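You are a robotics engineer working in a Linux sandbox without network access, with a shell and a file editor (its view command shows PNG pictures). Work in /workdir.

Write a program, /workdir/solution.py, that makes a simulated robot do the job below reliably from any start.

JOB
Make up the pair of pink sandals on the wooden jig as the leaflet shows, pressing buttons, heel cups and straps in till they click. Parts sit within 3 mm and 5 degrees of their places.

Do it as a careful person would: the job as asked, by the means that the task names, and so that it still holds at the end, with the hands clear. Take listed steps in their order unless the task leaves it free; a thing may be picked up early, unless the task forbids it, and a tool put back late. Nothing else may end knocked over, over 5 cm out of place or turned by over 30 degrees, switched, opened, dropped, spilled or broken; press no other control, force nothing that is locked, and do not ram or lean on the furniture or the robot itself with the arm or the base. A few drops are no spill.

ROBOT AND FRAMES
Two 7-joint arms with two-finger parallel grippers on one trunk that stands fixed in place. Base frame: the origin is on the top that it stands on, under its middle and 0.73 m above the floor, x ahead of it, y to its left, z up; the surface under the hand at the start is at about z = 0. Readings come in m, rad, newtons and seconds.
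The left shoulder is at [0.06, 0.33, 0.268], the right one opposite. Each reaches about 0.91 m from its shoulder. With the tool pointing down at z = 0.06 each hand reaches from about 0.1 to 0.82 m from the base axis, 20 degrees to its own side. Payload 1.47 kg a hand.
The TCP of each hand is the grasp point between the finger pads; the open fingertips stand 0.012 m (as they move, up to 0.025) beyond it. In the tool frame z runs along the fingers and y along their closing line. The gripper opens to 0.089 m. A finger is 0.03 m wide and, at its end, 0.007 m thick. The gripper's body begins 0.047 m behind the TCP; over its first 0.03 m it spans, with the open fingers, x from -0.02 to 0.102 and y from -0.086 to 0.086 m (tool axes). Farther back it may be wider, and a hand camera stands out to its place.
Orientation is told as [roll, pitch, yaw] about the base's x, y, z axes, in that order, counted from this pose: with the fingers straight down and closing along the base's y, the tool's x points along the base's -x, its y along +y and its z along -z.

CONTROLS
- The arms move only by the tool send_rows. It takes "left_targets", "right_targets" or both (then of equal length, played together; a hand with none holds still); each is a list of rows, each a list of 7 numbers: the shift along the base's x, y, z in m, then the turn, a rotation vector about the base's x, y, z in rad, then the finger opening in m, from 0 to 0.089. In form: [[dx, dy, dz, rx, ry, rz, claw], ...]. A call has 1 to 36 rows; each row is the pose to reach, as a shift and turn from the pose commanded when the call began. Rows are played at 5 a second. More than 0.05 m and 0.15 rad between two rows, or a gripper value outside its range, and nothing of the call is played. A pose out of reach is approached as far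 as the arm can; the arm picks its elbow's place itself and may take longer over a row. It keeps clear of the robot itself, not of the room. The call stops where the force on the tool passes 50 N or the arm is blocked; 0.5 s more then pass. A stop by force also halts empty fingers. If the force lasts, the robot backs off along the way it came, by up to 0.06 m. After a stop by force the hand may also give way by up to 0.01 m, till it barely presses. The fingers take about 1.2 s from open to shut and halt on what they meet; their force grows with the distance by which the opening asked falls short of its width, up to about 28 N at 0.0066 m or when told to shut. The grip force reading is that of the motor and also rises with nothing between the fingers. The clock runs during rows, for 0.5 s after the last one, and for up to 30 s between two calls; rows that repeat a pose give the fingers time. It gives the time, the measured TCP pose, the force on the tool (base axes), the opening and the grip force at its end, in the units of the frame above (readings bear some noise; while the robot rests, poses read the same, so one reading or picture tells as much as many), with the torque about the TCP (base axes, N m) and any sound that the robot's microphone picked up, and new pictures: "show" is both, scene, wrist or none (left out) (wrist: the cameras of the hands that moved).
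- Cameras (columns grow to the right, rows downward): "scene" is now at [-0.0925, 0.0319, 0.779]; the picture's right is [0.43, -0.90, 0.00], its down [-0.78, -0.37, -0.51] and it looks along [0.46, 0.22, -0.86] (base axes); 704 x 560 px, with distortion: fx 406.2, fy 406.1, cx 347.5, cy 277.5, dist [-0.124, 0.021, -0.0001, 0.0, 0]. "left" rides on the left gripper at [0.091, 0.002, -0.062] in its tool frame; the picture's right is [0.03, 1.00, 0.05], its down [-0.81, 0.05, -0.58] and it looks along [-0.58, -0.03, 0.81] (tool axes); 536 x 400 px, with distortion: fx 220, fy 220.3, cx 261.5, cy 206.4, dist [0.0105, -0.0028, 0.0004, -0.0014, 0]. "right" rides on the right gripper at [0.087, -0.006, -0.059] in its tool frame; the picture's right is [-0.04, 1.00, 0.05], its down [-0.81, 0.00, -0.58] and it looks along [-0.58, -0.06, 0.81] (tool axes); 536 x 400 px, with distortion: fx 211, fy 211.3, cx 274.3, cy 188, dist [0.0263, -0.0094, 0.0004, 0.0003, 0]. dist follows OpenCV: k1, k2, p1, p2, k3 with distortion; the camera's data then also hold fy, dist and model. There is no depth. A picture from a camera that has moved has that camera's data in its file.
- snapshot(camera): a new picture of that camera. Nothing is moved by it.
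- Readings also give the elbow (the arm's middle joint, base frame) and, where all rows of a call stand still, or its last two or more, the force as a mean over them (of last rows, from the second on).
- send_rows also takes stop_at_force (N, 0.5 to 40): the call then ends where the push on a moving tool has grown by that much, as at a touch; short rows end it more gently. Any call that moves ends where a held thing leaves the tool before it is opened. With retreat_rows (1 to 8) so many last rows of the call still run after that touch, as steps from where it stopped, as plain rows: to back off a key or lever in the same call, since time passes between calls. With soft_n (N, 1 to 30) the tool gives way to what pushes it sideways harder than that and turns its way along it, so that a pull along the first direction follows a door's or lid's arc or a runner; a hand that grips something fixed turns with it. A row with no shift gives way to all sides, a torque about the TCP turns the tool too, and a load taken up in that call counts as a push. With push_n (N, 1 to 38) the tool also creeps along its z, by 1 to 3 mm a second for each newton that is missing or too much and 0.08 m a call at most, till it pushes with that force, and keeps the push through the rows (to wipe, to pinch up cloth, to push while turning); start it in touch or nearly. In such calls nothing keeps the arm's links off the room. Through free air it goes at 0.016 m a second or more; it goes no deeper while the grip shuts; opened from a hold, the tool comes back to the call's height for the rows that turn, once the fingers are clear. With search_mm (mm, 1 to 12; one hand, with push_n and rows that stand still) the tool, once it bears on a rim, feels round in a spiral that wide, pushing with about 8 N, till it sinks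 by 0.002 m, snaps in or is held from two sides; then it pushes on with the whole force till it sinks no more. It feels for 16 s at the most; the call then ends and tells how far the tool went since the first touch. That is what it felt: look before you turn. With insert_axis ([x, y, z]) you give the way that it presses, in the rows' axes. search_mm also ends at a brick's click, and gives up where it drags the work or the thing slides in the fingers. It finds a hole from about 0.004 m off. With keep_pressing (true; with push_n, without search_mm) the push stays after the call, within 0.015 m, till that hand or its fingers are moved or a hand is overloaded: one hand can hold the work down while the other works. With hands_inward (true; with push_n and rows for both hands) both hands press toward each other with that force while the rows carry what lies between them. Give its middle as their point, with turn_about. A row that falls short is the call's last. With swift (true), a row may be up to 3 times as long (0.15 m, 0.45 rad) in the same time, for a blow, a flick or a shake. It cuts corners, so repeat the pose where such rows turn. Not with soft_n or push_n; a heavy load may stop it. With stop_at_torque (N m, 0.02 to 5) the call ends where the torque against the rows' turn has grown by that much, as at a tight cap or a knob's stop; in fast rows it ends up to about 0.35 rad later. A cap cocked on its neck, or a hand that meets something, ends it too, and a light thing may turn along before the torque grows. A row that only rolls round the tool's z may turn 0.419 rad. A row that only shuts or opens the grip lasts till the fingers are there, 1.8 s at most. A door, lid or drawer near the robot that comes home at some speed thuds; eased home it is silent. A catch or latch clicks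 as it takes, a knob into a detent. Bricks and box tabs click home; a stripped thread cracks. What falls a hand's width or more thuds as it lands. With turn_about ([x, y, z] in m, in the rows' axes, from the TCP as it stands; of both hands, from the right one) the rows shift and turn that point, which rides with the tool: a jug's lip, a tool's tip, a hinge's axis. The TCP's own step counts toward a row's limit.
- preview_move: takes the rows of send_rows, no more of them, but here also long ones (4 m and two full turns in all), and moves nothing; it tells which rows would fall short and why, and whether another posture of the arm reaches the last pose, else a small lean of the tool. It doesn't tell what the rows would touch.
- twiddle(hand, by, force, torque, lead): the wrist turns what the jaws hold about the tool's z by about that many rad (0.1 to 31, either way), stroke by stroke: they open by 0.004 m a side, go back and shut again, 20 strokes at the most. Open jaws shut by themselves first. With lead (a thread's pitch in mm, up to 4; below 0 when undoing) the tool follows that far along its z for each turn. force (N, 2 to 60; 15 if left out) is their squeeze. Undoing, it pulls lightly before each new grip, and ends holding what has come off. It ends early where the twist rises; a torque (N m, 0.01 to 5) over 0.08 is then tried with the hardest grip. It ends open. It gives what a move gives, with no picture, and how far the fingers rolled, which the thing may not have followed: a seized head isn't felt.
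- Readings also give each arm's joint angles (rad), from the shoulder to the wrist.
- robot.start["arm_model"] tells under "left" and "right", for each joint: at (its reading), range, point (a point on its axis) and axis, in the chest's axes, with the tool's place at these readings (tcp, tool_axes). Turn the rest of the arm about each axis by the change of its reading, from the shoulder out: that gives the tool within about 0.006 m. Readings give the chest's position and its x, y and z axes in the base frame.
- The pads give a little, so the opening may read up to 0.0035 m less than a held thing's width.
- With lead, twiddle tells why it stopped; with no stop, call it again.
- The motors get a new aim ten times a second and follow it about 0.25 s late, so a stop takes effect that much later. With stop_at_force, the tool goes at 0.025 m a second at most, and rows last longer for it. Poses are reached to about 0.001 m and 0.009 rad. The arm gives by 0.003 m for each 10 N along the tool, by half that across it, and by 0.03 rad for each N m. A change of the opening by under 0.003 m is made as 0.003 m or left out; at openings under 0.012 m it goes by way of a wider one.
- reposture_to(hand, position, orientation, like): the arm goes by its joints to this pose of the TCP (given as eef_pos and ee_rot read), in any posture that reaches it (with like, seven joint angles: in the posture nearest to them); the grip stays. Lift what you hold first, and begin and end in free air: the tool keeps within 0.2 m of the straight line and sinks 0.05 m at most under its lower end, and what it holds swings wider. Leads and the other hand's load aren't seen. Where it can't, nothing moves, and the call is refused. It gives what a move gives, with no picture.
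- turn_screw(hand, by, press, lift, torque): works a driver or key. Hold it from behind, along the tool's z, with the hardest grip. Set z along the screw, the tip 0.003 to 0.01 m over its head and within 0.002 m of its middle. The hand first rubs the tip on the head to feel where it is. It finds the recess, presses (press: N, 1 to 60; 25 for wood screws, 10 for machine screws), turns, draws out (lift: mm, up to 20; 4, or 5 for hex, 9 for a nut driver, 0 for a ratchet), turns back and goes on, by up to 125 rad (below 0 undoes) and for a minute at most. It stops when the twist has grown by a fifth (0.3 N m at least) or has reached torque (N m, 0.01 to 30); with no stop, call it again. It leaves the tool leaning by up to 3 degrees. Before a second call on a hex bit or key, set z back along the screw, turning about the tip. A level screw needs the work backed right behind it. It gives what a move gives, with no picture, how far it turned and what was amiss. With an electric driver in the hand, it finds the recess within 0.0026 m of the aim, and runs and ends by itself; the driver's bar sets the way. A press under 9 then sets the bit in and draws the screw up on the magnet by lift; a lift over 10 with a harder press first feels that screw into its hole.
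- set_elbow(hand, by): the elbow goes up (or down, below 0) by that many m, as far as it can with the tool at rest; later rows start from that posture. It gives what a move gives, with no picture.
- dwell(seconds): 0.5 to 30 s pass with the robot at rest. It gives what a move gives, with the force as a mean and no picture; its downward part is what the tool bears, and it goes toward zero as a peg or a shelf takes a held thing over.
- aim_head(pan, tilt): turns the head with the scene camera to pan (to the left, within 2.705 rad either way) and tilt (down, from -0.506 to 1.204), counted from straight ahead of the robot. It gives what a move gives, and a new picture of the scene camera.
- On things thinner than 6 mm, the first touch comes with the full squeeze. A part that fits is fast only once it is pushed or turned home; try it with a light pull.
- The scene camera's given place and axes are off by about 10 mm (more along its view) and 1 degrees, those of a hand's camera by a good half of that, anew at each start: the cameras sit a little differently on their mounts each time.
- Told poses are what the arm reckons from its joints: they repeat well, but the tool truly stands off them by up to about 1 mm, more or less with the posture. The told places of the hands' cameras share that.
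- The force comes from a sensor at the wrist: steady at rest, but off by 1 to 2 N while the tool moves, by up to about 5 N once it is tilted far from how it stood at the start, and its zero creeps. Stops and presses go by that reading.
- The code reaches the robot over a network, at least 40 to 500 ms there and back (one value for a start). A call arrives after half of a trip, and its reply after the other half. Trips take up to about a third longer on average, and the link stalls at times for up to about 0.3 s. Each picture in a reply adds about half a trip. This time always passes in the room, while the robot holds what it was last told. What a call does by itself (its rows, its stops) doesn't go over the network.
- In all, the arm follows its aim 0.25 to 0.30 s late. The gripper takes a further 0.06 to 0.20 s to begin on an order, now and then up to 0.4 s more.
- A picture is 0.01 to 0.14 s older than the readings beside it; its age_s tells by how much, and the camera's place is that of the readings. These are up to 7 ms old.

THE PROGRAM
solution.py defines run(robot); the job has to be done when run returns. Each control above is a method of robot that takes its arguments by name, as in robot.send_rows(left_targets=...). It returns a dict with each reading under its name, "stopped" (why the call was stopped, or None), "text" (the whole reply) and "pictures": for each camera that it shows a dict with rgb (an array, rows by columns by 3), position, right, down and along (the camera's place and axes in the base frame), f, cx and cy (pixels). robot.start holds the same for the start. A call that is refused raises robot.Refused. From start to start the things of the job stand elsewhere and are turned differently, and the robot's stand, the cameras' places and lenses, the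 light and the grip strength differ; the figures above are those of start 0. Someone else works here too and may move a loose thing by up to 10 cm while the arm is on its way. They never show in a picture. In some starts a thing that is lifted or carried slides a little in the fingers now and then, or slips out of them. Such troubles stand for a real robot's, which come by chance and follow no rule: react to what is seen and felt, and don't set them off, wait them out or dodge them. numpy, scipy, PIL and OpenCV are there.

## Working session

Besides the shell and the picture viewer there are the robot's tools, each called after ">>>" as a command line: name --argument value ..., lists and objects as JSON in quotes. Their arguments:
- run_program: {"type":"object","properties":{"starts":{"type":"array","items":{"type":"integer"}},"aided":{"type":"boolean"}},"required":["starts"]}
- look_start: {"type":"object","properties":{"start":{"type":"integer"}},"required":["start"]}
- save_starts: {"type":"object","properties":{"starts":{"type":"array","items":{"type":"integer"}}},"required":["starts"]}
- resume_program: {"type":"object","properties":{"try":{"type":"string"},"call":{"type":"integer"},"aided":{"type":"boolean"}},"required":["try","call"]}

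Start 0 reads:
t: 0.0
left_eef_pos: [0.4004, 0.5008, 0.3238]
left_ee_rot: [0.0, -0.002, 0.002]
left_ft_force: [0.0, 0.0, 0.0]
left_wrist_torque: [0.0, 0.0, 0.0]
left_width: 0.0889
left_gripper_force: 0.0
left_joint angles: [-0.71, -0.342, 0.206, 2.103, 0.07, 1.374, 2.613]
left_elbow: [0.0292, 0.2891, 0.5611]
right_eef_pos: [0.4339, -0.3301, 0.3228]
right_ee_rot: [0.0, 0.0, 0.0]
right_ft_force: [0.0, 0.0, 0.0]
right_wrist_torque: [0.0, 0.0, 0.0]
right_width: 0.0889
right_gripper_force: 0.0
right_joint angles: [1.401, -0.834, -0.941, 2.073, -0.642, 1.63, -2.527]
right_elbow: [0.0689, -0.531, 0.4879]
chest position: [-0.0001, 0.0, 0.268]
chest axes: [[1.0, 0.0, 0.0], [0.0, 1.0, 0.0], [0.0, 0.0, 1.0]]
head pan, tilt: [0.442, 1.04]
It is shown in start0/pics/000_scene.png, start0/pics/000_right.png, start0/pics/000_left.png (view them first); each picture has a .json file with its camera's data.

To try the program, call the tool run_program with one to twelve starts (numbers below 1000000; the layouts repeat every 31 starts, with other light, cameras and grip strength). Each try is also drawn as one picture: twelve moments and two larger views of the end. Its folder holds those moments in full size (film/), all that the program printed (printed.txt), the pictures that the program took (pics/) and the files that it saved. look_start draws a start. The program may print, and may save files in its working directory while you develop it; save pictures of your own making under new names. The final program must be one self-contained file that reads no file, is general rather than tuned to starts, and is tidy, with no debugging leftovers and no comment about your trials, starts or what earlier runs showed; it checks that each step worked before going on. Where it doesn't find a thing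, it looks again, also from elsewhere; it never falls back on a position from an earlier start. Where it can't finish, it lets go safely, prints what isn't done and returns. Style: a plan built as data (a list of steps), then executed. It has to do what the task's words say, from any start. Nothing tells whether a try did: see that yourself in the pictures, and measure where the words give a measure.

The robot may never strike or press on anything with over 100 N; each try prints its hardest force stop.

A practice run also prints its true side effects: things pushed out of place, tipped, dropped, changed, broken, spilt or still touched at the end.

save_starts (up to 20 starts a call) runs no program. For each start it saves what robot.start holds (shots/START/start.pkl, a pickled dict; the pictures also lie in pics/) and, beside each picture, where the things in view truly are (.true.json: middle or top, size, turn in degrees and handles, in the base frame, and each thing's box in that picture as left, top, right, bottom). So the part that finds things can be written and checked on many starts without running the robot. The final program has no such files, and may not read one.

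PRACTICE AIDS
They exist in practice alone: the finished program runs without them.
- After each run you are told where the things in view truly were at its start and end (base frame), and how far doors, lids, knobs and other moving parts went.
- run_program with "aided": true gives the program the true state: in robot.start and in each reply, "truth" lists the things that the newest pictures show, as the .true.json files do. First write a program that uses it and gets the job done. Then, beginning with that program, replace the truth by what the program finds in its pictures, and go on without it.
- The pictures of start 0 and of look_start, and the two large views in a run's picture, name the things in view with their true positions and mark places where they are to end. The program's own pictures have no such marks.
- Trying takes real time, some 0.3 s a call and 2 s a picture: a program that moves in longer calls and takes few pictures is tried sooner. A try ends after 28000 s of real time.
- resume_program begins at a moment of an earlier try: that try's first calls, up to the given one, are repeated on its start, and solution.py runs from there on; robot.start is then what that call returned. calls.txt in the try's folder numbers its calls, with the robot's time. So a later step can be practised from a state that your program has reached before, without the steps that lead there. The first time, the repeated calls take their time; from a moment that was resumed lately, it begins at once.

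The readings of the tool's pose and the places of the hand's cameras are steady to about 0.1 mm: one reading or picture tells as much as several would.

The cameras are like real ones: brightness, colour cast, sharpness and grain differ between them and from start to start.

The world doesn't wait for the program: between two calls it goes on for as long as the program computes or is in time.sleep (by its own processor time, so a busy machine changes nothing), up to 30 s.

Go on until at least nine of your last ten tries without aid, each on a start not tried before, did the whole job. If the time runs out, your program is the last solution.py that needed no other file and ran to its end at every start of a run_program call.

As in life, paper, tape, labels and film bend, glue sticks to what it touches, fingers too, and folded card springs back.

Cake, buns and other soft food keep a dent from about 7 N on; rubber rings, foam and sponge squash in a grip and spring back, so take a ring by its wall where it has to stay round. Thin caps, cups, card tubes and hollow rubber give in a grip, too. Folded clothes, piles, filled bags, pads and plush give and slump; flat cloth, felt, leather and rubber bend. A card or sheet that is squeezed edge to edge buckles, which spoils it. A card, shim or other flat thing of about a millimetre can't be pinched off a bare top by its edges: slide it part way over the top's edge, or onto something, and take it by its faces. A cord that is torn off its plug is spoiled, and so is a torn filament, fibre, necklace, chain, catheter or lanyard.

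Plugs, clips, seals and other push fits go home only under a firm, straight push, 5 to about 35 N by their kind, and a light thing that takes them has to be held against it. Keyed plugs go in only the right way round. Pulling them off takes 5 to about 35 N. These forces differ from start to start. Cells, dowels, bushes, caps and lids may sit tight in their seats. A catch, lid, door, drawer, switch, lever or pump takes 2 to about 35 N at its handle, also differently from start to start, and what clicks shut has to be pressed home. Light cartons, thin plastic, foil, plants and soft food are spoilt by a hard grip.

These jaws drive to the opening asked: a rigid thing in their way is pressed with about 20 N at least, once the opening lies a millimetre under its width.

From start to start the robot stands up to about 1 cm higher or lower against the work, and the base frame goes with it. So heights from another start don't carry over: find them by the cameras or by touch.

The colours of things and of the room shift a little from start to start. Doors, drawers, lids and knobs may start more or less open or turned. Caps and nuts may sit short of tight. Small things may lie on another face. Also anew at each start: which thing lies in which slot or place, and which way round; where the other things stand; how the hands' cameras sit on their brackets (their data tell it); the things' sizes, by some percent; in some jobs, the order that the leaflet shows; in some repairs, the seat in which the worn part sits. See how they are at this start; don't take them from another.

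```bash
cd /workdir; ls -laR . | head -50; cat start0/pics/*.json; nproc; free -g
```

```text
.:
total 16
drwxr-xr-x  4 agent agent 4096 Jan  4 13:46 .
drwxr-xr-x 22 root  root  4096 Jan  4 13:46 ..
drwxr-xr-x  2 agent agent 4096 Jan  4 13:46 pics
drwxr-xr-x  3 agent agent 4096 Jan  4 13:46 start0

./pics:
total 8
drwxr-xr-x 2 agent agent 4096 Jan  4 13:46 .
drwxr-xr-x 4 agent agent 4096 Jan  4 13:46 ..

./start0:
total 12
drwxr-xr-x 3 agent agent 4096 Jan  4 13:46 .
drwxr-xr-x 4 agent agent 4096 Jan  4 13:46 ..
drwxr-xr-x 2 agent agent 4096 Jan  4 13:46 pics

./start0/pics:
total 1216
drwxr-xr-x 2 agent agent   4096 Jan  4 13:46 .
drwxr-xr-x 3 agent agent   4096 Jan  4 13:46 ..
-rw-r--r-- 1 agent agent    276 Jan  1  1970 000_left.json
-rw-r--r-- 1 agent agent 353174 Jan  1  1970 000_left.png
-rw-r--r-- 1 agent agent    277 Jan  1  1970 000_right.json
-rw-r--r-- 1 agent agent 283637 Jan  1  1970 000_right.png
-rw-r--r-- 1 agent agent    271 Jan  1  1970 000_scene.json
-rw-r--r-- 1 agent agent 579922 Jan  1  1970 000_scene.png
{"position": [0.309, 0.5025, 0.386], "right": [-0.0277, 0.9983, -0.052], "down": [0.8121, 0.0529, 0.5811], "along": [0.5829, -0.0262, -0.8122], "f": 220.0, "cx": 261.5, "cy": 206.4, "fy": 220.3, "dist": [0.0105, -0.0028, 0.0004, -0.0014, 0], "model": "radial", "age_s": 0.026}{"position": [0.3466, -0.3361, 0.3814], "right": [0.0365, 0.9981, -0.05], "down": [0.8139, -0.0006, 0.5809], "along": [0.5798, -0.0619, -0.8124], "f": 211.0, "cx": 274.3, "cy": 188.0, "fy": 211.3, "dist": [0.0263, -0.0094, 0.0004, 0.0003, 0], "model": "radial", "age_s": 0.028}{"position": [-0.0925, 0.0319, 0.779], "right": [0.4272, -0.9042, 0.0], "down": [-0.7801, -0.3686, -0.5056], "along": [0.4571, 0.216, -0.8628], "f": 406.2, "cx": 347.5, "cy": 277.5, "fy": 406.1, "dist": [-0.124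, 0.021, -0.0001, 0.0, 0], "model": "radial", "age_s": 0.039}2
               total        used        free      shared  buff/cache   available
Mem:               3           0           3           0           0           3
Swap:              0           0           0
```

View /workdir/start0/pics/000_scene.png

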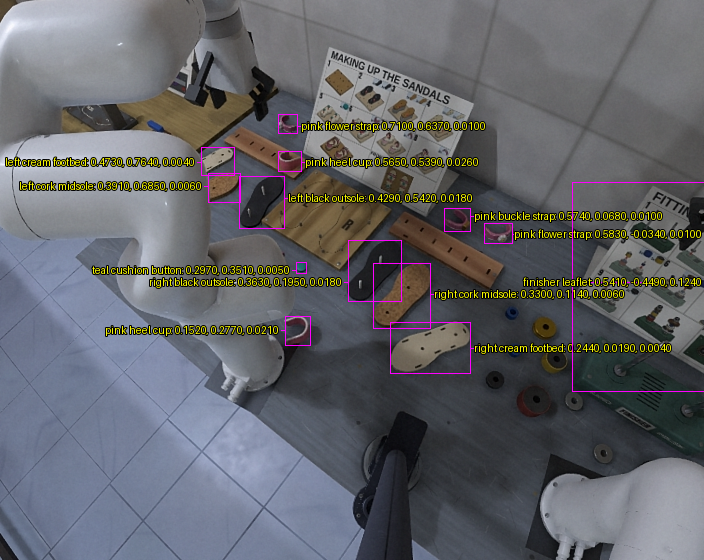

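View /workdir/start0/pics/000_right.png

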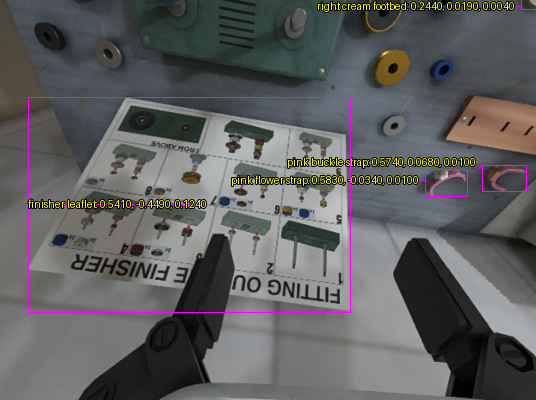

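View /workdir/start0/pics/000_left.png

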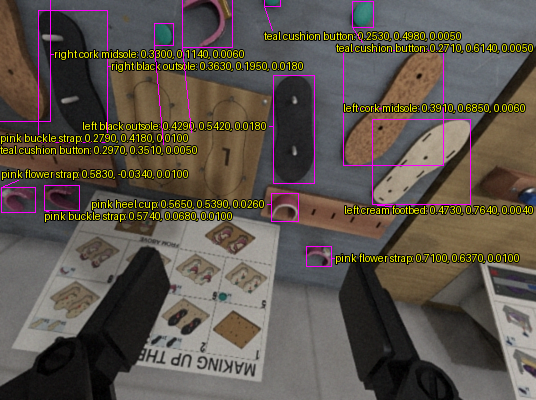

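>>> save_starts --starts '[0,1,2,3,4,5,6,7,8,9,10,11,12,13,14,15]'

```text
shots/0: start.pkl, pics/000_scene.true.json, pics/000_right.true.json, pics/000_left.true.json
shots/1: start.pkl, pics/000_scene.true.json, pics/000_right.true.json, pics/000_left.true.json
shots/2: start.pkl, pics/000_scene.true.json, pics/000_right.true.json, pics/000_left.true.json
shots/3: start.pkl, pics/000_scene.true.json, pics/000_right.true.json, pics/000_left.true.json
shots/4: start.pkl, pics/000_scene.true.json, pics/000_right.true.json, pics/000_left.true.json
shots/5: start.pkl, pics/000_scene.true.json, pics/000_right.true.json, pics/000_left.true.json
shots/6: start.pkl, pics/000_scene.true.json, pics/000_right.true.json, pics/000_left.true.json
shots/7: start.pkl, pics/000_scene.true.json, pics/000_right.true.json, pics/000_left.true.json
shots/8: start.pkl, pics/000_scene.true.json, pics/000_right.true.json, pics/000_left.true.json
shots/9: start.pkl, pics/000_scene.true.json, pics/000_right.true.json, pics/000_left.true.json
shots/10: start.pkl, pics/000_scene.true.json, pics/000_right.true.json, pics/000_left.true.json
shots/11: start.pkl, pics/000_scene.true.json, pics/000_right.true.json, pics/000_left.true.json
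shots/12: start.pkl, pics/000_scene.true.json, pics/000_right.true.json, pics/000_left.true.json
shots/13: start.pkl, pics/000_scene.true.json, pics/000_right.true.json, pics/000_left.true.json
shots/14: start.pkl, pics/000_scene.true.json, pics/000_right.true.json, pics/000_left.true.json
shots/15: start.pkl, pics/000_scene.true.json, pics/000_right.true.json, pics/000_left.true.json
```

>>> look_start --start 1

```text
t: 0.0
left_eef_pos: [0.4284, 0.4595, 0.3213]
left_ee_rot: [0.0, 0.002, 0.0]
left_ft_force: [0.0, 0.0, 0.0]
left_wrist_torque: [0.0, 0.0, 0.0]
left_width: 0.0888
left_gripper_force: 0.0
left_joint angles: [-0.927, -0.347, 0.494, 2.075, 0.164, 1.377, 2.653]
left_elbow: [0.0461, 0.27, 0.559]
right_eef_pos: [0.3864, 0.0622, 0.3041]
right_ee_rot: [0.0, 0.0, 0.0]
right_ft_force: [0.0, 0.0, 0.0]
right_wrist_torque: [0.0, 0.0, 0.0]
right_width: 0.0888
right_gripper_force: 0.0
right_joint angles: [0.805, 0.106, 0.077, 1.695, -0.009, 1.34, -2.258]
right_elbow: [0.1151, -0.2669, 0.5542]
chest position: [-0.0, 0.0, 0.268]
chest axes: [[1.0, 0.0001, 0.0], [-0.0001, 1.0, 0.0], [0.0, 0.0, 1.0]]
head pan, tilt: [0.387, 1.004]
pictures: runs/002_start1/pics/000_scene.png, runs/002_start1/pics/000_right.png, runs/002_start1/pics/000_left.png
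```

```bash
cd /workdir; ls -R shots/0 runs; for f in shots/0/pics/*.true.json; do echo $f; python3 -c "
import json,sys
d=json.load(open('$f'))
print(type(d))
for k in (d if isinstance(d,list) else d.items()): print(k)
"; done; python3 -c "
import pickle
d=pickle.load(open('shots/0/start.pkl','rb'))
for k,v in d.items():
    if k!='pictures': print(k,repr(v))
for k,v in d['pictures'].items(): print(k,{a:(b if a!='rgb' else b.shape) for a,b in v.items()})
"; python3 -V; pip list 2>/dev/null
```

```text
runs:
002_start1

runs/002_start1:
pics

runs/002_start1/pics:
000_left.json
000_left.png
000_right.json
000_right.png
000_scene.json
000_scene.png

shots/0:
pics
start.pkl

shots/0/pics:
000_left.json
000_left.png
000_left.true.json
000_right.json
000_right.png
000_right.true.json
000_scene.json
000_scene.png
000_scene.true.json
shots/0/pics/000_left.true.json
<class 'dict'>
('time_s', 0.0)
('things', [{'name': 'left black outsole', 'centre': [0.429, 0.542, 0.018], 'size': [0.178, 0.072, 0.037], 'yaw': 6.0, 'tilt': 0, 'foot_top_z': [0.0, 0.037], 'box': [273, 75, 314, 183]}, {'name': 'left cork midsole', 'centre': [0.391, 0.685, 0.006], 'size': [0.178, 0.072, 0.013], 'yaw': -22.0, 'tilt': 0, 'foot_top_z': [0.0, 0.013], 'box': [343, 50, 443, 165]}, {'name': 'left cream footbed', 'centre': [0.473, 0.764, 0.004], 'size': [0.178, 0.072, 0.009], 'yaw': 152.0, 'tilt': 0, 'foot_top_z': [0.0, 0.009], 'box': [372, 119, 470, 204]}, {'name': 'right black outsole', 'centre': [0.363, 0.195, 0.018], 'size': [0.178, 0.072, 0.037], 'yaw': -11.0, 'tilt': 0, 'foot_top_z': [0.0, 0.037], 'box': [38, 10, 107, 142]}, {'name': 'right cork midsole', 'centre': [0.33, 0.114, 0.006], 'size': [0.178, 0.072, 0.013], 'yaw': -13.0, 'tilt': 0, 'foot_top_z': [0.0, 0.013], 'box': [-22, -2, 50, 121]}, {'name':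 'right cream footbed', 'centre': [0.244, 0.019, 0.004], 'size': [0.178, 0.072, 0.009], 'yaw': 138.0, 'tilt': 0, 'foot_top_z': [0.0, 0.009]}, {'name': 'teal cushion button', 'centre': [0.253, 0.498, 0.005], 'size': [0.024, 0.024, 0.01], 'yaw': -126.0, 'tilt': 0, 'foot_top_z': [0.0, 0.01], 'box': [264, -1, 280, 6]}, {'name': 'teal cushion button', 'centre': [0.271, 0.614, 0.005], 'size': [0.024, 0.024, 0.01], 'yaw': 86.0, 'tilt': 0, 'foot_top_z': [0.0, 0.01], 'box': [352, 1, 373, 27]}, {'name': 'pink heel cup', 'centre': [0.565, 0.539, 0.026], 'size': [0.048, 0.047, 0.042], 'yaw': -10.0, 'tilt': 0, 'foot_top_z': [0.004, 0.047], 'box': [271, 193, 298, 221]}, {'name': 'pink buckle strap', 'centre': [0.279, 0.418, 0.01], 'size': [0.019, 0.047, 0.053], 'yaw': 22.0, 'tilt': 90, 'foot_top_z': [0.0, 0.019], 'box': [182, -2, 232, 47]}, {'name': 'pink flower strap', 'centre': [0.71, 0.637, 0.01], 'size': [0.021, 0.062, 0.042], 'yaw': -37.0, 'tilt': 88, 'foot_top_z': [-0.001, 0.022], 'box': [306, 246, 331, 266]}, {'name': 'teal cushion button', 'centre': [0.297, 0.351, 0.005], 'size': [0.024, 0.024, 0.01], 'yaw': 119.0, 'tilt': 0, 'foot_top_z': [0.0, 0.01], 'box': [154, 23, 173, 45]}, {'name': 'pink heel cup', 'centre': [0.152, 0.277, 0.021], 'size': [0.048, 0.047, 0.042], 'yaw': 123.0, 'tilt': 0, 'foot_top_z': [0.0, 0.042]}, {'name': 'pink buckle strap', 'centre': [0.574, 0.068, 0.01], 'size': [0.019, 0.047, 0.053], 'yaw': 164.0, 'tilt': 90, 'foot_top_z': [0.0, 0.019], 'box': [44, 185, 79, 210]}, {'name': 'pink flower strap', 'centre': [0.583, -0.034, 0.01], 'size': [0.021, 0.062, 0.042], 'yaw': 38.0, 'tilt': 88, 'foot_top_z': [-0.001, 0.022], 'box': [1, 187, 35, 212]}, {'name': 'finisher leaflet', 'centre': [0.541, -0.449, 0.124], 'size': [0.394, 0.181, 0.249], 'yaw': -100.0, 'tilt':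 0, 'foot_top_z': [0.0, 0.249]}])
shots/0/pics/000_right.true.json
<class 'dict'>
('time_s', 0.0)
('things', [{'name': 'left black outsole', 'centre': [0.429, 0.542, 0.018], 'size': [0.178, 0.072, 0.037], 'yaw': 6.0, 'tilt': 0, 'foot_top_z': [0.0, 0.037]}, {'name': 'left cork midsole', 'centre': [0.391, 0.685, 0.006], 'size': [0.178, 0.072, 0.013], 'yaw': -22.0, 'tilt': 0, 'foot_top_z': [0.0, 0.013]}, {'name': 'left cream footbed', 'centre': [0.473, 0.764, 0.004], 'size': [0.178, 0.072, 0.009], 'yaw': 152.0, 'tilt': 0, 'foot_top_z': [0.0, 0.009]}, {'name': 'right black outsole', 'centre': [0.363, 0.195, 0.018], 'size': [0.178, 0.072, 0.037], 'yaw': -11.0, 'tilt': 0, 'foot_top_z': [0.0, 0.037]}, {'name': 'right cork midsole', 'centre': [0.33, 0.114, 0.006], 'size': [0.178, 0.072, 0.013], 'yaw': -13.0, 'tilt': 0, 'foot_top_z': [0.0, 0.013]}, {'name': 'right cream footbed', 'centre': [0.244, 0.019, 0.004], 'size': [0.178, 0.072, 0.009], 'yaw': 138.0, 'tilt': 0, 'foot_top_z': [0.0, 0.009], 'box': [521, -27, 564, 9]}, {'name': 'teal cushion button', 'centre': [0.253, 0.498, 0.005], 'size': [0.024, 0.024, 0.01], 'yaw': -126.0, 'tilt': 0, 'foot_top_z': [0.0, 0.01]}, {'name': 'teal cushion button', 'centre': [0.271, 0.614, 0.005], 'size': [0.024, 0.024, 0.01], 'yaw': 86.0, 'tilt': 0, 'foot_top_z': [0.0, 0.01]}, {'name': 'pink heel cup', 'centre': [0.565, 0.539, 0.026], 'size': [0.048, 0.047, 0.042], 'yaw': -10.0, 'tilt': 0, 'foot_top_z': [0.004, 0.047]}, {'name': 'pink buckle strap', 'centre': [0.279, 0.418, 0.01], 'size': [0.019, 0.047, 0.053], 'yaw': 22.0, 'tilt': 90, 'foot_top_z': [0.0, 0.019]}, {'name': 'pink flower strap', 'centre': [0.71, 0.637, 0.01], 'size': [0.021, 0.062, 0.042], 'yaw': -37.0, 'tilt': 88, 'foot_top_z': [-0.001, 0.022]}, {'name': 'teal cushion button', 'centre':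 [0.297, 0.351, 0.005], 'size': [0.024, 0.024, 0.01], 'yaw': 119.0, 'tilt': 0, 'foot_top_z': [0.0, 0.01]}, {'name': 'pink heel cup', 'centre': [0.152, 0.277, 0.021], 'size': [0.048, 0.047, 0.042], 'yaw': 123.0, 'tilt': 0, 'foot_top_z': [0.0, 0.042]}, {'name': 'pink buckle strap', 'centre': [0.574, 0.068, 0.01], 'size': [0.019, 0.047, 0.053], 'yaw': 164.0, 'tilt': 90, 'foot_top_z': [0.0, 0.019], 'box': [482, 165, 526, 191]}, {'name': 'pink flower strap', 'centre': [0.583, -0.034, 0.01], 'size': [0.021, 0.062, 0.042], 'yaw': 38.0, 'tilt': 88, 'foot_top_z': [-0.001, 0.022], 'box': [425, 169, 467, 196]}, {'name': 'finisher leaflet', 'centre': [0.541, -0.449, 0.124], 'size': [0.394, 0.181, 0.249], 'yaw': -100.0, 'tilt': 0, 'foot_top_z': [0.0, 0.249], 'box': [28, 97, 350, 312]}])
shots/0/pics/000_scene.true.json
<class 'dict'>
('time_s', 0.0)
('things', [{'name': 'left black outsole', 'centre': [0.429, 0.542, 0.018], 'size': [0.178, 0.072, 0.037], 'yaw': 6.0, 'tilt': 0, 'foot_top_z': [0.0, 0.037], 'box': [239, 176, 284, 228]}, {'name': 'left cork midsole', 'centre': [0.391, 0.685, 0.006], 'size': [0.178, 0.072, 0.013], 'yaw': -22.0, 'tilt': 0, 'foot_top_z': [0.0, 0.013], 'box': [208, 173, 240, 202]}, {'name': 'left cream footbed', 'centre': [0.473, 0.764, 0.004], 'size': [0.178, 0.072, 0.009], 'yaw': 152.0, 'tilt': 0, 'foot_top_z': [0.0, 0.009], 'box': [201, 147, 234, 175]}, {'name': 'right black outsole', 'centre': [0.363, 0.195, 0.018], 'size': [0.178, 0.072, 0.037], 'yaw': -11.0, 'tilt': 0, 'foot_top_z': [0.0, 0.037], 'box': [348, 240, 401, 301]}, {'name': 'right cork midsole', 'centre': [0.33, 0.114, 0.006], 'size': [0.178, 0.072, 0.013], 'yaw': -13.0, 'tilt': 0, 'foot_top_z': [0.0, 0.013], 'box': [373, 263, 430, 328]}, {'name': 'right cream footbed', 'centre': [0.244, 0.019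, 0.004], 'size': [0.178, 0.072, 0.009], 'yaw': 138.0, 'tilt': 0, 'foot_top_z': [0.0, 0.009], 'box': [390, 322, 470, 373]}, {'name': 'teal cushion button', 'centre': [0.253, 0.498, 0.005], 'size': [0.024, 0.024, 0.01], 'yaw': -126.0, 'tilt': 0, 'foot_top_z': [0.0, 0.01]}, {'name': 'teal cushion button', 'centre': [0.271, 0.614, 0.005], 'size': [0.024, 0.024, 0.01], 'yaw': 86.0, 'tilt': 0, 'foot_top_z': [0.0, 0.01]}, {'name': 'pink heel cup', 'centre': [0.565, 0.539, 0.026], 'size': [0.048, 0.047, 0.042], 'yaw': -10.0, 'tilt': 0, 'foot_top_z': [0.004, 0.047], 'box': [278, 151, 301, 171]}, {'name': 'pink buckle strap', 'centre': [0.279, 0.418, 0.01], 'size': [0.019, 0.047, 0.053], 'yaw': 22.0, 'tilt': 90, 'foot_top_z': [0.0, 0.019]}, {'name': 'pink flower strap', 'centre': [0.71, 0.637, 0.01], 'size': [0.021, 0.062, 0.042], 'yaw': -37.0, 'tilt': 88, 'foot_top_z': [-0.001, 0.022], 'box': [278, 114, 297, 133]}, {'name': 'teal cushion button', 'centre': [0.297, 0.351, 0.005], 'size': [0.024, 0.024, 0.01], 'yaw': 119.0, 'tilt': 0, 'foot_top_z': [0.0, 0.01], 'box': [296, 262, 306, 273]}, {'name': 'pink heel cup', 'centre': [0.152, 0.277, 0.021], 'size': [0.048, 0.047, 0.042], 'yaw': 123.0, 'tilt': 0, 'foot_top_z': [0.0, 0.042], 'box': [285, 316, 310, 345]}, {'name': 'pink buckle strap', 'centre': [0.574, 0.068, 0.01], 'size': [0.019, 0.047, 0.053], 'yaw': 164.0, 'tilt': 90, 'foot_top_z': [0.0, 0.019], 'box': [444, 208, 470, 231]}, {'name': 'pink flower strap', 'centre': [0.583, -0.034, 0.01], 'size': [0.021, 0.062, 0.042], 'yaw': 38.0, 'tilt': 88, 'foot_top_z': [-0.001, 0.022], 'box': [484, 223, 512, 243]}, {'name': 'finisher leaflet', 'centre': [0.541, -0.449, 0.124], 'size': [0.394, 0.181, 0.249], 'yaw': -100.0, 'tilt': 0, 'foot_top_z': [0.0, 0.249], 'box': [572, 182, 721, 391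]}])
stopped None
text 't: 0.0\nleft_eef_pos: [0.4004, 0.5008, 0.3238]\nleft_ee_rot: [0.0, -0.002, 0.002]\nleft_ft_force: [0.0, 0.0, 0.0]\nleft_wrist_torque: [0.0, 0.0, 0.0]\nleft_width: 0.0889\nleft_gripper_force: 0.0\nleft_joint angles: [-0.71, -0.342, 0.206, 2.103, 0.07, 1.374, 2.613]\nleft_elbow: [0.0292, 0.2891, 0.5611]\nright_eef_pos: [0.4339, -0.3301, 0.3228]\nright_ee_rot: [0.0, 0.0, 0.0]\nright_ft_force: [0.0, 0.0, 0.0]\nright_wrist_torque: [0.0, 0.0, 0.0]\nright_width: 0.0889\nright_gripper_force: 0.0\nright_joint angles: [1.401, -0.834, -0.941, 2.073, -0.642, 1.63, -2.527]\nright_elbow: [0.0689, -0.531, 0.4879]\nchest position: [-0.0001, 0.0, 0.268]\nchest axes: [[1.0, 0.0, 0.0], [0.0, 1.0, 0.0], [0.0, 0.0, 1.0]]\nhead pan, tilt: [0.442, 1.04]'
t 0.0
left_eef_pos [0.4004, 0.5008, 0.3238]
left_ee_rot [0.0, -0.002, 0.002]
left_ft_force [0.0, 0.0, 0.0]
left_wrist_torque [0.0, 0.0, 0.0]
left_width 0.0889
left_gripper_force 0.0
left_joint angles [-0.71, -0.342, 0.206, 2.103, 0.07, 1.374, 2.613]
left_elbow [0.0292, 0.2891, 0.5611]
right_eef_pos [0.4339, -0.3301, 0.3228]
right_ee_rot [0.0, 0.0, 0.0]
right_ft_force [0.0, 0.0, 0.0]
right_wrist_torque [0.0, 0.0, 0.0]
right_width 0.0889
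right_gripper_force 0.0
right_joint angles [1.401, -0.834, -0.941, 2.073, -0.642, 1.63, -2.527]
right_elbow [0.0689, -0.531, 0.4879]
chest position [-0.0001, 0.0, 0.268]
chest axes [[1.0, 0.0, 0.0], [0.0, 1.0, 0.0], [0.0, 0.0, 1.0]]
head pan, tilt [0.442, 1.04]
arm_model {'left': {'at': [-0.71122, -0.34278, 0.20595, 2.10277, 0.07016, 1.37427, 2.61223], 'range': [[-3.05433, 3.05433], [-2.02458, 2.05949], [-3.05433, 3.05433], [-0.05236, 3.15905], [-3.05433, 3.05433], [-1.65806, 3.10669], [-3.05433, 3.05433]], 'point': [[0.06, 0.33, 0.0], [0.06, 0.33, 0.0], [-0.0146, 0.2657, 0.276], [0.0291, 0.2892, 0.2933], [0.3346, 0.4621, 0.3026], [0.3346, 0.4621, 0.3026], [0.4002, 0.5006, 0.2057]], 'axis': [[0.0, 0.0, -1.0], [-0.6527, 0.7576, 0.0], [0.2546, 0.2194, -0.9418], [-0.493, 0.8673, 0.0688], [-0.8462, -0.4963, 0.1941], [-0.506, 0.8626, -0.0001], [-0.001, -0.0005, 1.0]], 'slides': [False, False, False, False, False, False, False], 'tcp': [0.4004, 0.5007, 0.0559], 'tool_axes': [[-1.0, -0.0012, -0.001], [-0.0012, 1.0, 0.0005], [0.001, 0.0005, -1.0]]}, 'right': {'at': [1.4015, -0.83462, -0.94021, 2.07397, -0.64246, 1.63031, -2.52776], 'range': [[-3.05433, 3.05433], [-2.02458, 2.05949], [-3.05433, 3.05433], [-0.05236, 3.15905], [-3.05433, 3.05433], [-1.65806, 3.10669], [-3.05433, 3.05433]], 'point': [[0.06, -0.33, 0.0], [0.06, -0.33, 0.0], [0.0234, -0.544, 0.1968], [0.0687, -0.5307, 0.2197], [0.372, -0.3739, 0.3018], [0.372, -0.3739, 0.3018], [0.4341, -0.3301, 0.2048]], 'axis': [[0.0, 0.0, 1.0], [-0.9857, 0.1685, 0.0], [-0.1249, -0.7304, 0.6715], [-0.4898, 0.634, 0.5985], [0.8161, 0.5749, 0.0589], [-0.5759, 0.8175, 0.0004], [-0.0008, 0.0, -1.0]], 'slides': [False, False, False, False, False, False, False], 'tcp': [0.4339, -0.3301, 0.055], 'tool_axes': [[-1.0, 0.0001, 0.0008], [0.0001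, 1.0, 0.0], [-0.0008, 0.0, -1.0]]}}
scene {'position': array([-0.0925,  0.0319,  0.779 ]), 'right': array([ 0.4272, -0.9042,  0.    ]), 'down': array([-0.7801, -0.3686, -0.5056]), 'along': array([ 0.4571,  0.216 , -0.8628]), 'f': 406.2, 'cx': 347.5, 'cy': 277.5, 'fy': 406.1, 'dist': array([-1.24e-01,  2.10e-02, -1.00e-04,  0.00e+00,  0.00e+00]), 'model': 'radial', 'age_s': 0.039, 'rgb': (560, 704, 3)}
right {'position': array([ 0.3466, -0.3361,  0.3814]), 'right': array([ 0.0365,  0.9981, -0.05  ]), 'down': array([ 8.139e-01, -6.000e-04,  5.809e-01]), 'along': array([ 0.5798, -0.0619, -0.8124]), 'f': 211.0, 'cx': 274.3, 'cy': 188.0, 'fy': 211.3, 'dist': array([ 0.0263, -0.0094,  0.0004,  0.0003,  0.    ]), 'model': 'radial', 'age_s': 0.028, 'rgb': (400, 536, 3)}
left {'position': array([0.309 , 0.5025, 0.386 ]), 'right': array([-0.0277,  0.9983, -0.052 ]), 'down': array([0.8121, 0.0529, 0.5811]), 'along': array([ 0.5829, -0.0262, -0.8122]), 'f': 220.0, 'cx': 261.5, 'cy': 206.4, 'fy': 220.3, 'dist': array([ 0.0105, -0.0028,  0.0004, -0.0014,  0.    ]), 'model': 'radial', 'age_s': 0.026, 'rgb': (400, 536, 3)}
Python 3.13.15
```

View /workdir/runs/002_start1/pics/000_scene.png

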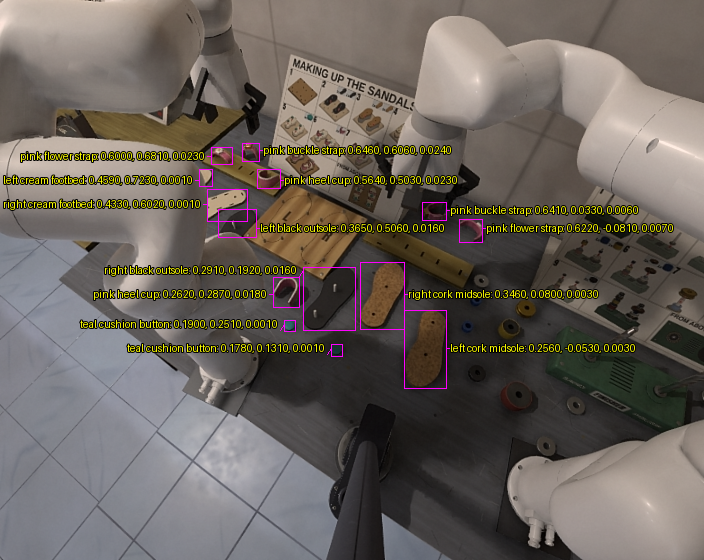

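>>> save_starts --starts '[16,17,18,19,20,21,22,23,24,25,26,27,28,29,30]'

```text
shots/16: start.pkl, pics/000_scene.true.json, pics/000_right.true.json, pics/000_left.true.json
shots/17: start.pkl, pics/000_scene.true.json, pics/000_right.true.json, pics/000_left.true.json
shots/18: start.pkl, pics/000_scene.true.json, pics/000_right.true.json, pics/000_left.true.json
shots/19: start.pkl, pics/000_scene.true.json, pics/000_right.true.json, pics/000_left.true.json
shots/20: start.pkl, pics/000_scene.true.json, pics/000_right.true.json, pics/000_left.true.json
shots/21: start.pkl, pics/000_scene.true.json, pics/000_right.true.json, pics/000_left.true.json
shots/22: start.pkl, pics/000_scene.true.json, pics/000_right.true.json, pics/000_left.true.json
shots/23: start.pkl, pics/000_scene.true.json, pics/000_right.true.json, pics/000_left.true.json
shots/24: start.pkl, pics/000_scene.true.json, pics/000_right.true.json, pics/000_left.true.json
shots/25: start.pkl, pics/000_scene.true.json, pics/000_right.true.json, pics/000_left.true.json
shots/26: start.pkl, pics/000_scene.true.json, pics/000_right.true.json, pics/000_left.true.json
shots/27: start.pkl, pics/000_scene.true.json, pics/000_right.true.json, pics/000_left.true.json
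shots/28: start.pkl, pics/000_scene.true.json, pics/000_right.true.json, pics/000_left.true.json
shots/29: start.pkl, pics/000_scene.true.json, pics/000_right.true.json, pics/000_left.true.json
shots/30: start.pkl, pics/000_scene.true.json, pics/000_right.true.json, pics/000_left.true.json
```

```bash
cd /workdir; cat > lst.py <<'E'
import json,sys,pickle
for s in map(int,sys.argv[1:]):
    d=json.load(open(f'shots/{s}/pics/000_scene.true.json'))
    p=pickle.load(open(f'shots/{s}/start.pkl','rb'))
    print('== start',s,[k for k in d if k not in('things',)],p['left_eef_pos'],p['right_eef_pos'],p['head pan, tilt'])
    for t in d['things']:
        print('  %-22s'%t['name'],t['centre'],t['size'],t['yaw'],t['tilt'],t['foot_top_z'],{k:v for k,v in t.items() if k not in('name','centre','size','yaw','tilt','foot_top_z','box')} or '')
E
python3 lst.py 1 2 3 4 5 6 7 8; python3 -c "
import cv2,scipy,numpy,PIL;print(cv2.__version__,scipy.__version__,numpy.__version__)
import importlib
for m in 'torch sklearn matplotlib numba mujoco skimage'.split():
    try: importlib.import_module(m);print(m,'yes')
    except Exception as e: print(m,'no')
"; which gcc g++ cc
```

```text
== start 1 ['time_s'] [0.4284, 0.4595, 0.3213] [0.3864, 0.0622, 0.3041] [0.387, 1.004]
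  left black outsole     [0.365, 0.506, 0.016] [0.184, 0.074, 0.038] -3.0 0 [-0.004, 0.035] 
  left cork midsole      [0.256, -0.053, 0.003] [0.184, 0.074, 0.014] -176.0 0 [-0.004, 0.01] 
  left cream footbed     [0.459, 0.723, 0.001] [0.184, 0.074, 0.009] -17.0 0 [-0.004, 0.006] 
  right black outsole    [0.291, 0.192, 0.016] [0.184, 0.074, 0.038] -11.0 0 [-0.004, 0.035] 
  right cork midsole     [0.346, 0.08, 0.003] [0.184, 0.074, 0.014] -3.0 0 [-0.004, 0.01] 
  right cream footbed    [0.433, 0.602, 0.001] [0.184, 0.074, 0.009] 141.0 0 [-0.004, 0.006] 
  teal cushion button    [0.27, 0.397, 0.001] [0.024, 0.024, 0.01] 48.0 0 [-0.004, 0.006] 
  teal cushion button    [0.19, 0.251, 0.001] [0.024, 0.024, 0.01] 32.0 0 [-0.004, 0.006] 
  pink heel cup          [0.564, 0.503, 0.023] [0.049, 0.048, 0.044] -9.0 0 [0.001, 0.045] 
  pink buckle strap      [0.646, 0.606, 0.024] [0.02, 0.048, 0.055] 14.0 0 [-0.004, 0.051] 
  pink flower strap      [0.6, 0.681, 0.023] [0.022, 0.064, 0.043] -9.0 0 [0.001, 0.044] 
  teal cushion button    [0.178, 0.131, 0.001] [0.024, 0.024, 0.01] -163.0 0 [-0.004, 0.006] 
  teal cushion button    [0.293, 0.44, 0.001] [0.024, 0.024, 0.01] 129.0 0 [-0.004, 0.006] 
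  pink heel cup          [0.262, 0.287, 0.018] [0.049, 0.048, 0.044] 168.0 0 [-0.004, 0.04] 
  pink buckle strap      [0.641, 0.033, 0.006] [0.02, 0.048, 0.055] 33.0 90 [-0.004, 0.016] 
  pink flower strap      [0.622, -0.081, 0.007] [0.022, 0.064, 0.043] 141.0 88 [-0.005, 0.019] 
== start 2 ['time_s'] [0.4015, 0.2292, 0.3189] [0.3846, -0.0738, 0.3064] [0.208, 1.051]
  left black outsole     [0.327, 0.252, 0.008] [0.169, 0.068, 0.035] -10.0 0 [-0.01, 0.025] 
  left cork midsole      [0.299, -0.208, -0.003] [0.169, 0.068, 0.013] -2.0 0 [-0.01, 0.003] 
  left cream footbed     [0.397, 0.479, -0.005] [0.169, 0.068, 0.009] -4.0 0 [-0.01, -0.001] 
  right black outsole    [0.296, -0.108, 0.008] [0.169, 0.068, 0.035] 10.0 0 [-0.01, 0.025] 
  right cork midsole     [0.384, 0.376, -0.003] [0.169, 0.068, 0.013] -34.0 0 [-0.01, 0.003] 
  right cream footbed    [0.284, -0.313, -0.005] [0.169, 0.068, 0.009] -8.0 0 [-0.01, -0.001] 
  teal cushion button    [0.194, 0.08, -0.005] [0.022, 0.022, 0.009] -41.0 0 [-0.01, -0.001] 
  teal cushion button    [0.143, -0.129, -0.005] [0.022, 0.022, 0.009] 73.0 0 [-0.01, -0.001] 
  pink heel cup          [0.521, 0.266, 0.015] [0.045, 0.044, 0.04] -9.0 0 [-0.005, 0.035] 
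  pink buckle strap      [0.627, 0.328, -0.001] [0.018, 0.044, 0.051] -122.0 90 [-0.01, 0.009] 
  pink flower strap      [0.552, 0.431, 0.015] [0.02, 0.059, 0.04] -9.0 0 [-0.005, 0.035] 
  teal cushion button    [0.24, 0.026, -0.005] [0.022, 0.022, 0.009] -68.0 0 [-0.01, -0.001] 
  teal cushion button    [0.133, -0.001, -0.005] [0.022, 0.022, 0.009] -35.0 0 [-0.01, -0.001] 
  pink heel cup          [0.46, -0.12, 0.015] [0.045, 0.044, 0.04] -9.0 0 [-0.005, 0.035] 
  pink buckle strap      [0.571, -0.288, -0.001] [0.018, 0.044, 0.051] 104.0 90 [-0.01, 0.009] 
  pink flower strap      [0.486, -0.319, 0.0] [0.02, 0.059, 0.04] 163.0 88 [-0.011, 0.011] 
== start 3 ['time_s'] [0.0681, 0.7302, 0.3359] [0.3864, 0.0638, 0.3381] [0.637, 1.005]
  left black outsole     [0.32, 0.23, 0.015] [0.175, 0.071, 0.036] -157.0 0 [-0.003, 0.034] 
  left cork midsole      [0.179, 0.684, 0.004] [0.175, 0.071, 0.013] -156.0 0 [-0.003, 0.01] 
  left cream footbed     [0.196, 0.807, 0.002] [0.175, 0.071, 0.009] -4.0 0 [-0.003, 0.006] 
  right black outsole    [0.278, 0.57, 0.015] [0.175, 0.071, 0.036] 168.0 0 [-0.003, 0.034] 
  right cork midsole     [0.323, 0.131, 0.004] [0.175, 0.071, 0.013] 4.0 0 [-0.003, 0.01] 
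  right cream footbed    [0.267, -0.007, 0.002] [0.175, 0.071, 0.009] 12.0 0 [-0.003, 0.006] 
  teal cushion button    [0.242, 0.437, 0.002] [0.023, 0.023, 0.01] 74.0 0 [-0.003, 0.007] 
  teal cushion button    [0.125, 0.199, 0.002] [0.023, 0.023, 0.01] 171.0 0 [-0.003, 0.007] 
  pink heel cup          [0.444, 0.609, 0.022] [0.047, 0.046, 0.042] 4.0 0 [0.002, 0.043] 
  pink buckle strap      [0.517, 0.821, 0.007] [0.019, 0.046, 0.052] 21.0 90 [-0.003, 0.016] 
  pink flower strap      [0.558, 0.72, 0.007] [0.021, 0.061, 0.041] -144.0 88 [-0.004, 0.019] 
  teal cushion button    [0.242, 0.34, 0.002] [0.023, 0.023, 0.01] -41.0 0 [-0.003, 0.007] 
  teal cushion button    [0.189, 0.468, 0.002] [0.023, 0.023, 0.01] 167.0 0 [-0.003, 0.007] 
  pink heel cup          [0.576, 0.139, 0.018] [0.047, 0.046, 0.042] -16.0 0 [-0.003, 0.039] 
  pink buckle strap      [0.185, 0.138, 0.007] [0.019, 0.046, 0.052] -90.0 90 [-0.003, 0.016] 
  pink flower strap      [0.64, 0.049, 0.007] [0.021, 0.061, 0.041] 138.0 88 [-0.004, 0.019] 
== start 4 ['time_s'] [0.39, 0.4933, 0.2996] [0.4947, 0.0112, 0.3083] [0.291, 1.073]
  left black outsole     [0.347, -0.035, 0.012] [0.174, 0.07, 0.036] 3.0 0 [-0.006, 0.03] 
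  left cork midsole      [0.207, 0.393, 0.0] [0.174, 0.07, 0.013] 15.0 0 [-0.006, 0.007] 
  left cream footbed     [0.246, 0.506, -0.002] [0.174, 0.07, 0.009] 21.0 0 [-0.006, 0.003] 
  right black outsole    [0.285, 0.295, 0.012] [0.174, 0.07, 0.036] -170.0 0 [-0.006, 0.03] 
  right cork midsole     [0.317, -0.169, 0.0] [0.174, 0.07, 0.013] 9.0 0 [-0.006, 0.007] 
  right cream footbed    [0.355, -0.26, -0.002] [0.174, 0.07, 0.009] -8.0 0 [-0.006, 0.003] 
  teal cushion button    [0.176, 0.152, -0.002] [0.023, 0.023, 0.01] 59.0 0 [-0.006, 0.003] 
  teal cushion button    [0.226, 0.163, -0.002] [0.023, 0.023, 0.01] 55.0 0 [-0.006, 0.003] 
  pink heel cup          [0.419, 0.344, 0.019] [0.047, 0.046, 0.041] 9.0 0 [-0.002, 0.04] 
  pink buckle strap      [0.468, 0.511, 0.003] [0.019, 0.046, 0.052] -12.0 90 [-0.006, 0.013] 
  pink flower strap      [0.396, 0.515, 0.019] [0.021, 0.061, 0.041] 9.0 0 [-0.002, 0.039] 
  teal cushion button    [0.166, 0.225, -0.002] [0.023, 0.023, 0.01] -63.0 0 [-0.006, 0.003] 
  teal cushion button    [0.071, 0.215, -0.002] [0.023, 0.023, 0.01] 110.0 0 [-0.006, 0.003] 
  pink heel cup          [0.596, -0.092, 0.014] [0.047, 0.046, 0.041] 117.0 0 [-0.006, 0.035] 
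  pink buckle strap      [0.183, -0.05, 0.003] [0.019, 0.046, 0.052] -151.0 90 [-0.006, 0.013] 
  pink flower strap      [0.61, -0.217, 0.004] [0.021, 0.061, 0.041] 171.0 88 [-0.008, 0.015] 
== start 5 ['time_s'] [0.4339, 0.1605, 0.2948] [0.3692, -0.1312, 0.3029] [0.017, 1.054]
  left black outsole     [0.334, 0.156, 0.011] [0.168, 0.068, 0.035] -13.0 0 [-0.007, 0.028] 
  left cork midsole      [0.338, 0.272, 0.0] [0.168, 0.068, 0.013] 11.0 0 [-0.007, 0.006] 
  left cream footbed     [0.35, 0.379, -0.002] [0.168, 0.068, 0.009] -18.0 0 [-0.007, 0.002] 
  right black outsole    [0.244, -0.197, 0.011] [0.168, 0.068, 0.035] -18.0 0 [-0.007, 0.028] 
  right cork midsole     [0.137, -0.019, 0.0] [0.168, 0.068, 0.013] -111.0 0 [-0.007, 0.006] 
  right cream footbed    [0.234, -0.369, -0.002] [0.168, 0.068, 0.009] -20.0 0 [-0.007, 0.002] 
  teal cushion button    [0.147, 0.116, -0.002] [0.022, 0.022, 0.009] 88.0 0 [-0.007, 0.003] 
  teal cushion button    [0.164, 0.283, -0.002] [0.022, 0.022, 0.009] -115.0 0 [-0.007, 0.003] 
  pink heel cup          [0.722, 0.269, 0.013] [0.045, 0.044, 0.04] 72.0 0 [-0.007, 0.033] 
  pink buckle strap      [0.624, 0.207, 0.003] [0.018, 0.044, 0.05] -174.0 90 [-0.007, 0.012] 
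  pink flower strap      [0.547, 0.313, 0.018] [0.02, 0.059, 0.04] -13.0 0 [-0.002, 0.037] 
  teal cushion button    [0.185, -0.261, -0.002] [0.022, 0.022, 0.009] -156.0 0 [-0.007, 0.003] 
  teal cushion button    [0.256, -0.046, -0.002] [0.022, 0.022, 0.009] 108.0 0 [-0.007, 0.003] 
  pink heel cup          [0.457, -0.366, 0.013] [0.045, 0.044, 0.04] -49.0 0 [-0.007, 0.033] 
  pink buckle strap      [0.534, -0.444, 0.003] [0.018, 0.044, 0.05] -174.0 90 [-0.007, 0.012] 
  pink flower strap      [0.292, -0.29, 0.003] [0.02, 0.059, 0.04] -161.0 88 [-0.008, 0.014] 
== start 6 ['time_s'] [0.3713, 0.5142, 0.3503] [0.4597, 0.0539, 0.2696] [0.443, 1.063]
  left black outsole     [0.363, 0.556, 0.016] [0.175, 0.071, 0.036] 14.0 0 [-0.002, 0.034] 
  left cork midsole      [0.337, 0.671, 0.004] [0.175, 0.071, 0.013] 3.0 0 [-0.002, 0.011] 
  left cream footbed     [0.4, 0.761, 0.002] [0.175, 0.071, 0.009] -11.0 0 [-0.002, 0.007] 
  right black outsole    [0.323, 0.217, 0.016] [0.175, 0.071, 0.036] 3.0 0 [-0.002, 0.034] 
  right cork midsole     [0.303, 0.074, 0.004] [0.175, 0.071, 0.013] -15.0 0 [-0.002, 0.011] 
  right cream footbed    [0.232, -0.038, 0.002] [0.175, 0.071, 0.009] 12.0 0 [-0.002, 0.007] 
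  teal cushion button    [0.203, 0.429, 0.003] [0.023, 0.023, 0.01] -137.0 0 [-0.002, 0.007] 
  pink heel cup          [0.506, 0.565, 0.023] [0.047, 0.046, 0.042] -6.0 0 [0.002, 0.044] 
  pink buckle strap      [0.197, 0.571, 0.007] [0.019, 0.046, 0.052] 74.0 90 [-0.002, 0.017] 
  pink flower strap      [0.601, 0.655, 0.008] [0.021, 0.061, 0.041] -111.0 88 [-0.004, 0.019] 
  teal cushion button    [0.182, 0.233, 0.003] [0.023, 0.023, 0.01] 69.0 0 [-0.002, 0.007] 
  teal cushion button    [0.254, 0.469, 0.003] [0.023, 0.023, 0.01] 56.0 0 [-0.002, 0.007] 
  pink heel cup          [0.539, -0.025, 0.019] [0.047, 0.046, 0.042] 147.0 0 [-0.002, 0.039] 
  pink buckle strap      [0.434, -0.068, 0.007] [0.019, 0.046, 0.052] -2.0 90 [-0.002, 0.017] 
  pink flower strap      [0.532, 0.091, 0.008] [0.021, 0.061, 0.041] -97.0 88 [-0.004, 0.019] 
  blue spacer            [0.373, -0.067, 0.005] [0.026, 0.026, 0.015] -83.0 0 [-0.002, 0.012] 
== start 7 ['time_s'] [0.0686, 0.7303, 0.3043] [0.4615, 0.0336, 0.2598] [0.469, 0.997]
  left black outsole     [0.347, 0.242, 0.014] [0.164, 0.066, 0.034] 33.0 0 [-0.003, 0.031] 
  left cork midsole      [0.254, 0.14, 0.003] [0.164, 0.066, 0.012] 179.0 0 [-0.003, 0.009] 
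  left cream footbed     [0.339, 0.808, 0.001] [0.164, 0.066, 0.009] -11.0 0 [-0.003, 0.005] 
  right black outsole    [0.338, 0.581, 0.014] [0.164, 0.066, 0.034] -14.0 0 [-0.003, 0.031] 
  right cork midsole     [0.304, 0.023, 0.003] [0.164, 0.066, 0.012] -1.0 0 [-0.003, 0.009] 
  right cream footbed    [0.328, 0.677, 0.001] [0.164, 0.066, 0.009] 168.0 0 [-0.003, 0.005] 
  teal cushion button    [0.185, 0.552, 0.001] [0.022, 0.022, 0.009] 5.0 0 [-0.003, 0.006] 
  teal cushion button    [0.269, 0.425, 0.001] [0.022, 0.022, 0.009] -91.0 0 [-0.003, 0.006] 
  pink heel cup          [0.501, 0.612, 0.021] [0.044, 0.043, 0.039] -4.0 0 [0.001, 0.04] 
  pink buckle strap      [0.511, 0.689, 0.026] [0.018, 0.043, 0.049] -4.0 0 [0.001, 0.05] 
  pink flower strap      [0.569, 0.717, 0.009] [0.02, 0.058, 0.039] 22.0 98 [-0.007, 0.025] 
  teal cushion button    [0.192, 0.409, 0.001] [0.022, 0.022, 0.009] -139.0 0 [-0.003, 0.006] 
  teal cushion button    [0.196, 0.361, 0.001] [0.022, 0.022, 0.009] 75.0 0 [-0.003, 0.006] 
  pink heel cup          [0.562, 0.088, 0.016] [0.044, 0.043, 0.039] 63.0 0 [-0.003, 0.036] 
  pink buckle strap      [0.475, 0.14, 0.026] [0.018, 0.043, 0.049] -4.0 0 [0.001, 0.05] 
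  pink flower strap      [0.562, 0.004, 0.006] [0.02, 0.058, 0.039] -136.0 88 [-0.004, 0.017] 
== start 8 ['time_s'] [0.4459, 0.4716, 0.2568] [0.39, 0.0335, 0.3122] [0.312, 0.997]
  left black outsole     [0.273, 0.434, 0.019] [0.183, 0.074, 0.038] 24.0 0 [0.0, 0.038] 
  left cork midsole      [0.407, 0.552, 0.007] [0.183, 0.074, 0.014] -11.0 0 [0.0, 0.014] 
  left cream footbed     [0.241, -0.106, 0.005] [0.183, 0.074, 0.009] -178.0 0 [0.0, 0.009] 
  right black outsole    [0.369, 0.101, 0.019] [0.183, 0.074, 0.038] -17.0 0 [0.0, 0.038] 
  right cork midsole     [0.355, -0.009, 0.007] [0.183, 0.074, 0.014] -10.0 0 [0.0, 0.014] 
  right cream footbed    [0.404, 0.663, 0.005] [0.183, 0.074, 0.009] 157.0 0 [0.0, 0.009] 
  teal cushion button    [0.519, 0.407, 0.005] [0.024, 0.024, 0.01] 88.0 0 [0.0, 0.01] 
  teal cushion button    [0.41, 0.414, 0.005] [0.024, 0.024, 0.01] 122.0 0 [0.0, 0.01] 
  pink heel cup          [0.577, 0.431, 0.026] [0.049, 0.048, 0.043] -11.0 0 [0.005, 0.048] 
  pink buckle strap      [0.794, 0.536, 0.01] [0.02, 0.048, 0.055] 2.0 90 [0.0, 0.02] 
  pink flower strap      [0.711, 0.519, 0.01] [0.022, 0.064, 0.043] 173.0 88 [-0.001, 0.022] 
  teal cushion button    [0.215, 0.26, 0.005] [0.024, 0.024, 0.01] 99.0 0 [0.0, 0.01] 
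  teal cushion button    [0.294, 0.343, 0.005] [0.024, 0.024, 0.01] 169.0 0 [0.0, 0.01] 
  pink heel cup          [0.506, 0.06, 0.026] [0.049, 0.048, 0.043] -11.0 0 [0.005, 0.048] 
  pink buckle strap      [0.546, -0.056, 0.027] [0.02, 0.048, 0.055] -18.0 0 [0.0, 0.054] 
  pink flower strap      [0.606, -0.147, 0.01] [0.022, 0.064, 0.043] 72.0 88 [-0.001, 0.022] 
4.12.0 1.16.1 2.3.5
torch no
sklearn no
matplotlib no
numba no
mujoco yes
skimage nowhich: no gcc in (/usr/local/sbin:/usr/local/bin:/usr/sbin:/usr/bin:/sbin:/bin)
which: no g++ in (/usr/local/sbin:/usr/local/bin:/usr/sbin:/usr/bin:/sbin:/bin)
which: no cc in (/usr/local/sbin:/usr/local/bin:/usr/sbin:/usr/bin:/sbin:/bin)
```

```bash
cd /workdir; mkdir -p v; python3 -c "
from PIL import Image
import numpy as np
for k in range(4):
    im=Image.new('RGB',(704*3,560*3))
    for i in range(9):
        s=k*9+i
        if s>30: break
        im.paste(Image.open(f'shots/{s}/pics/000_scene.png'),(704*(i%3),560*(i//3)))
    im.save(f'v/sc{k}.jpg',quality=90)
"
```

```text
(no output)
```

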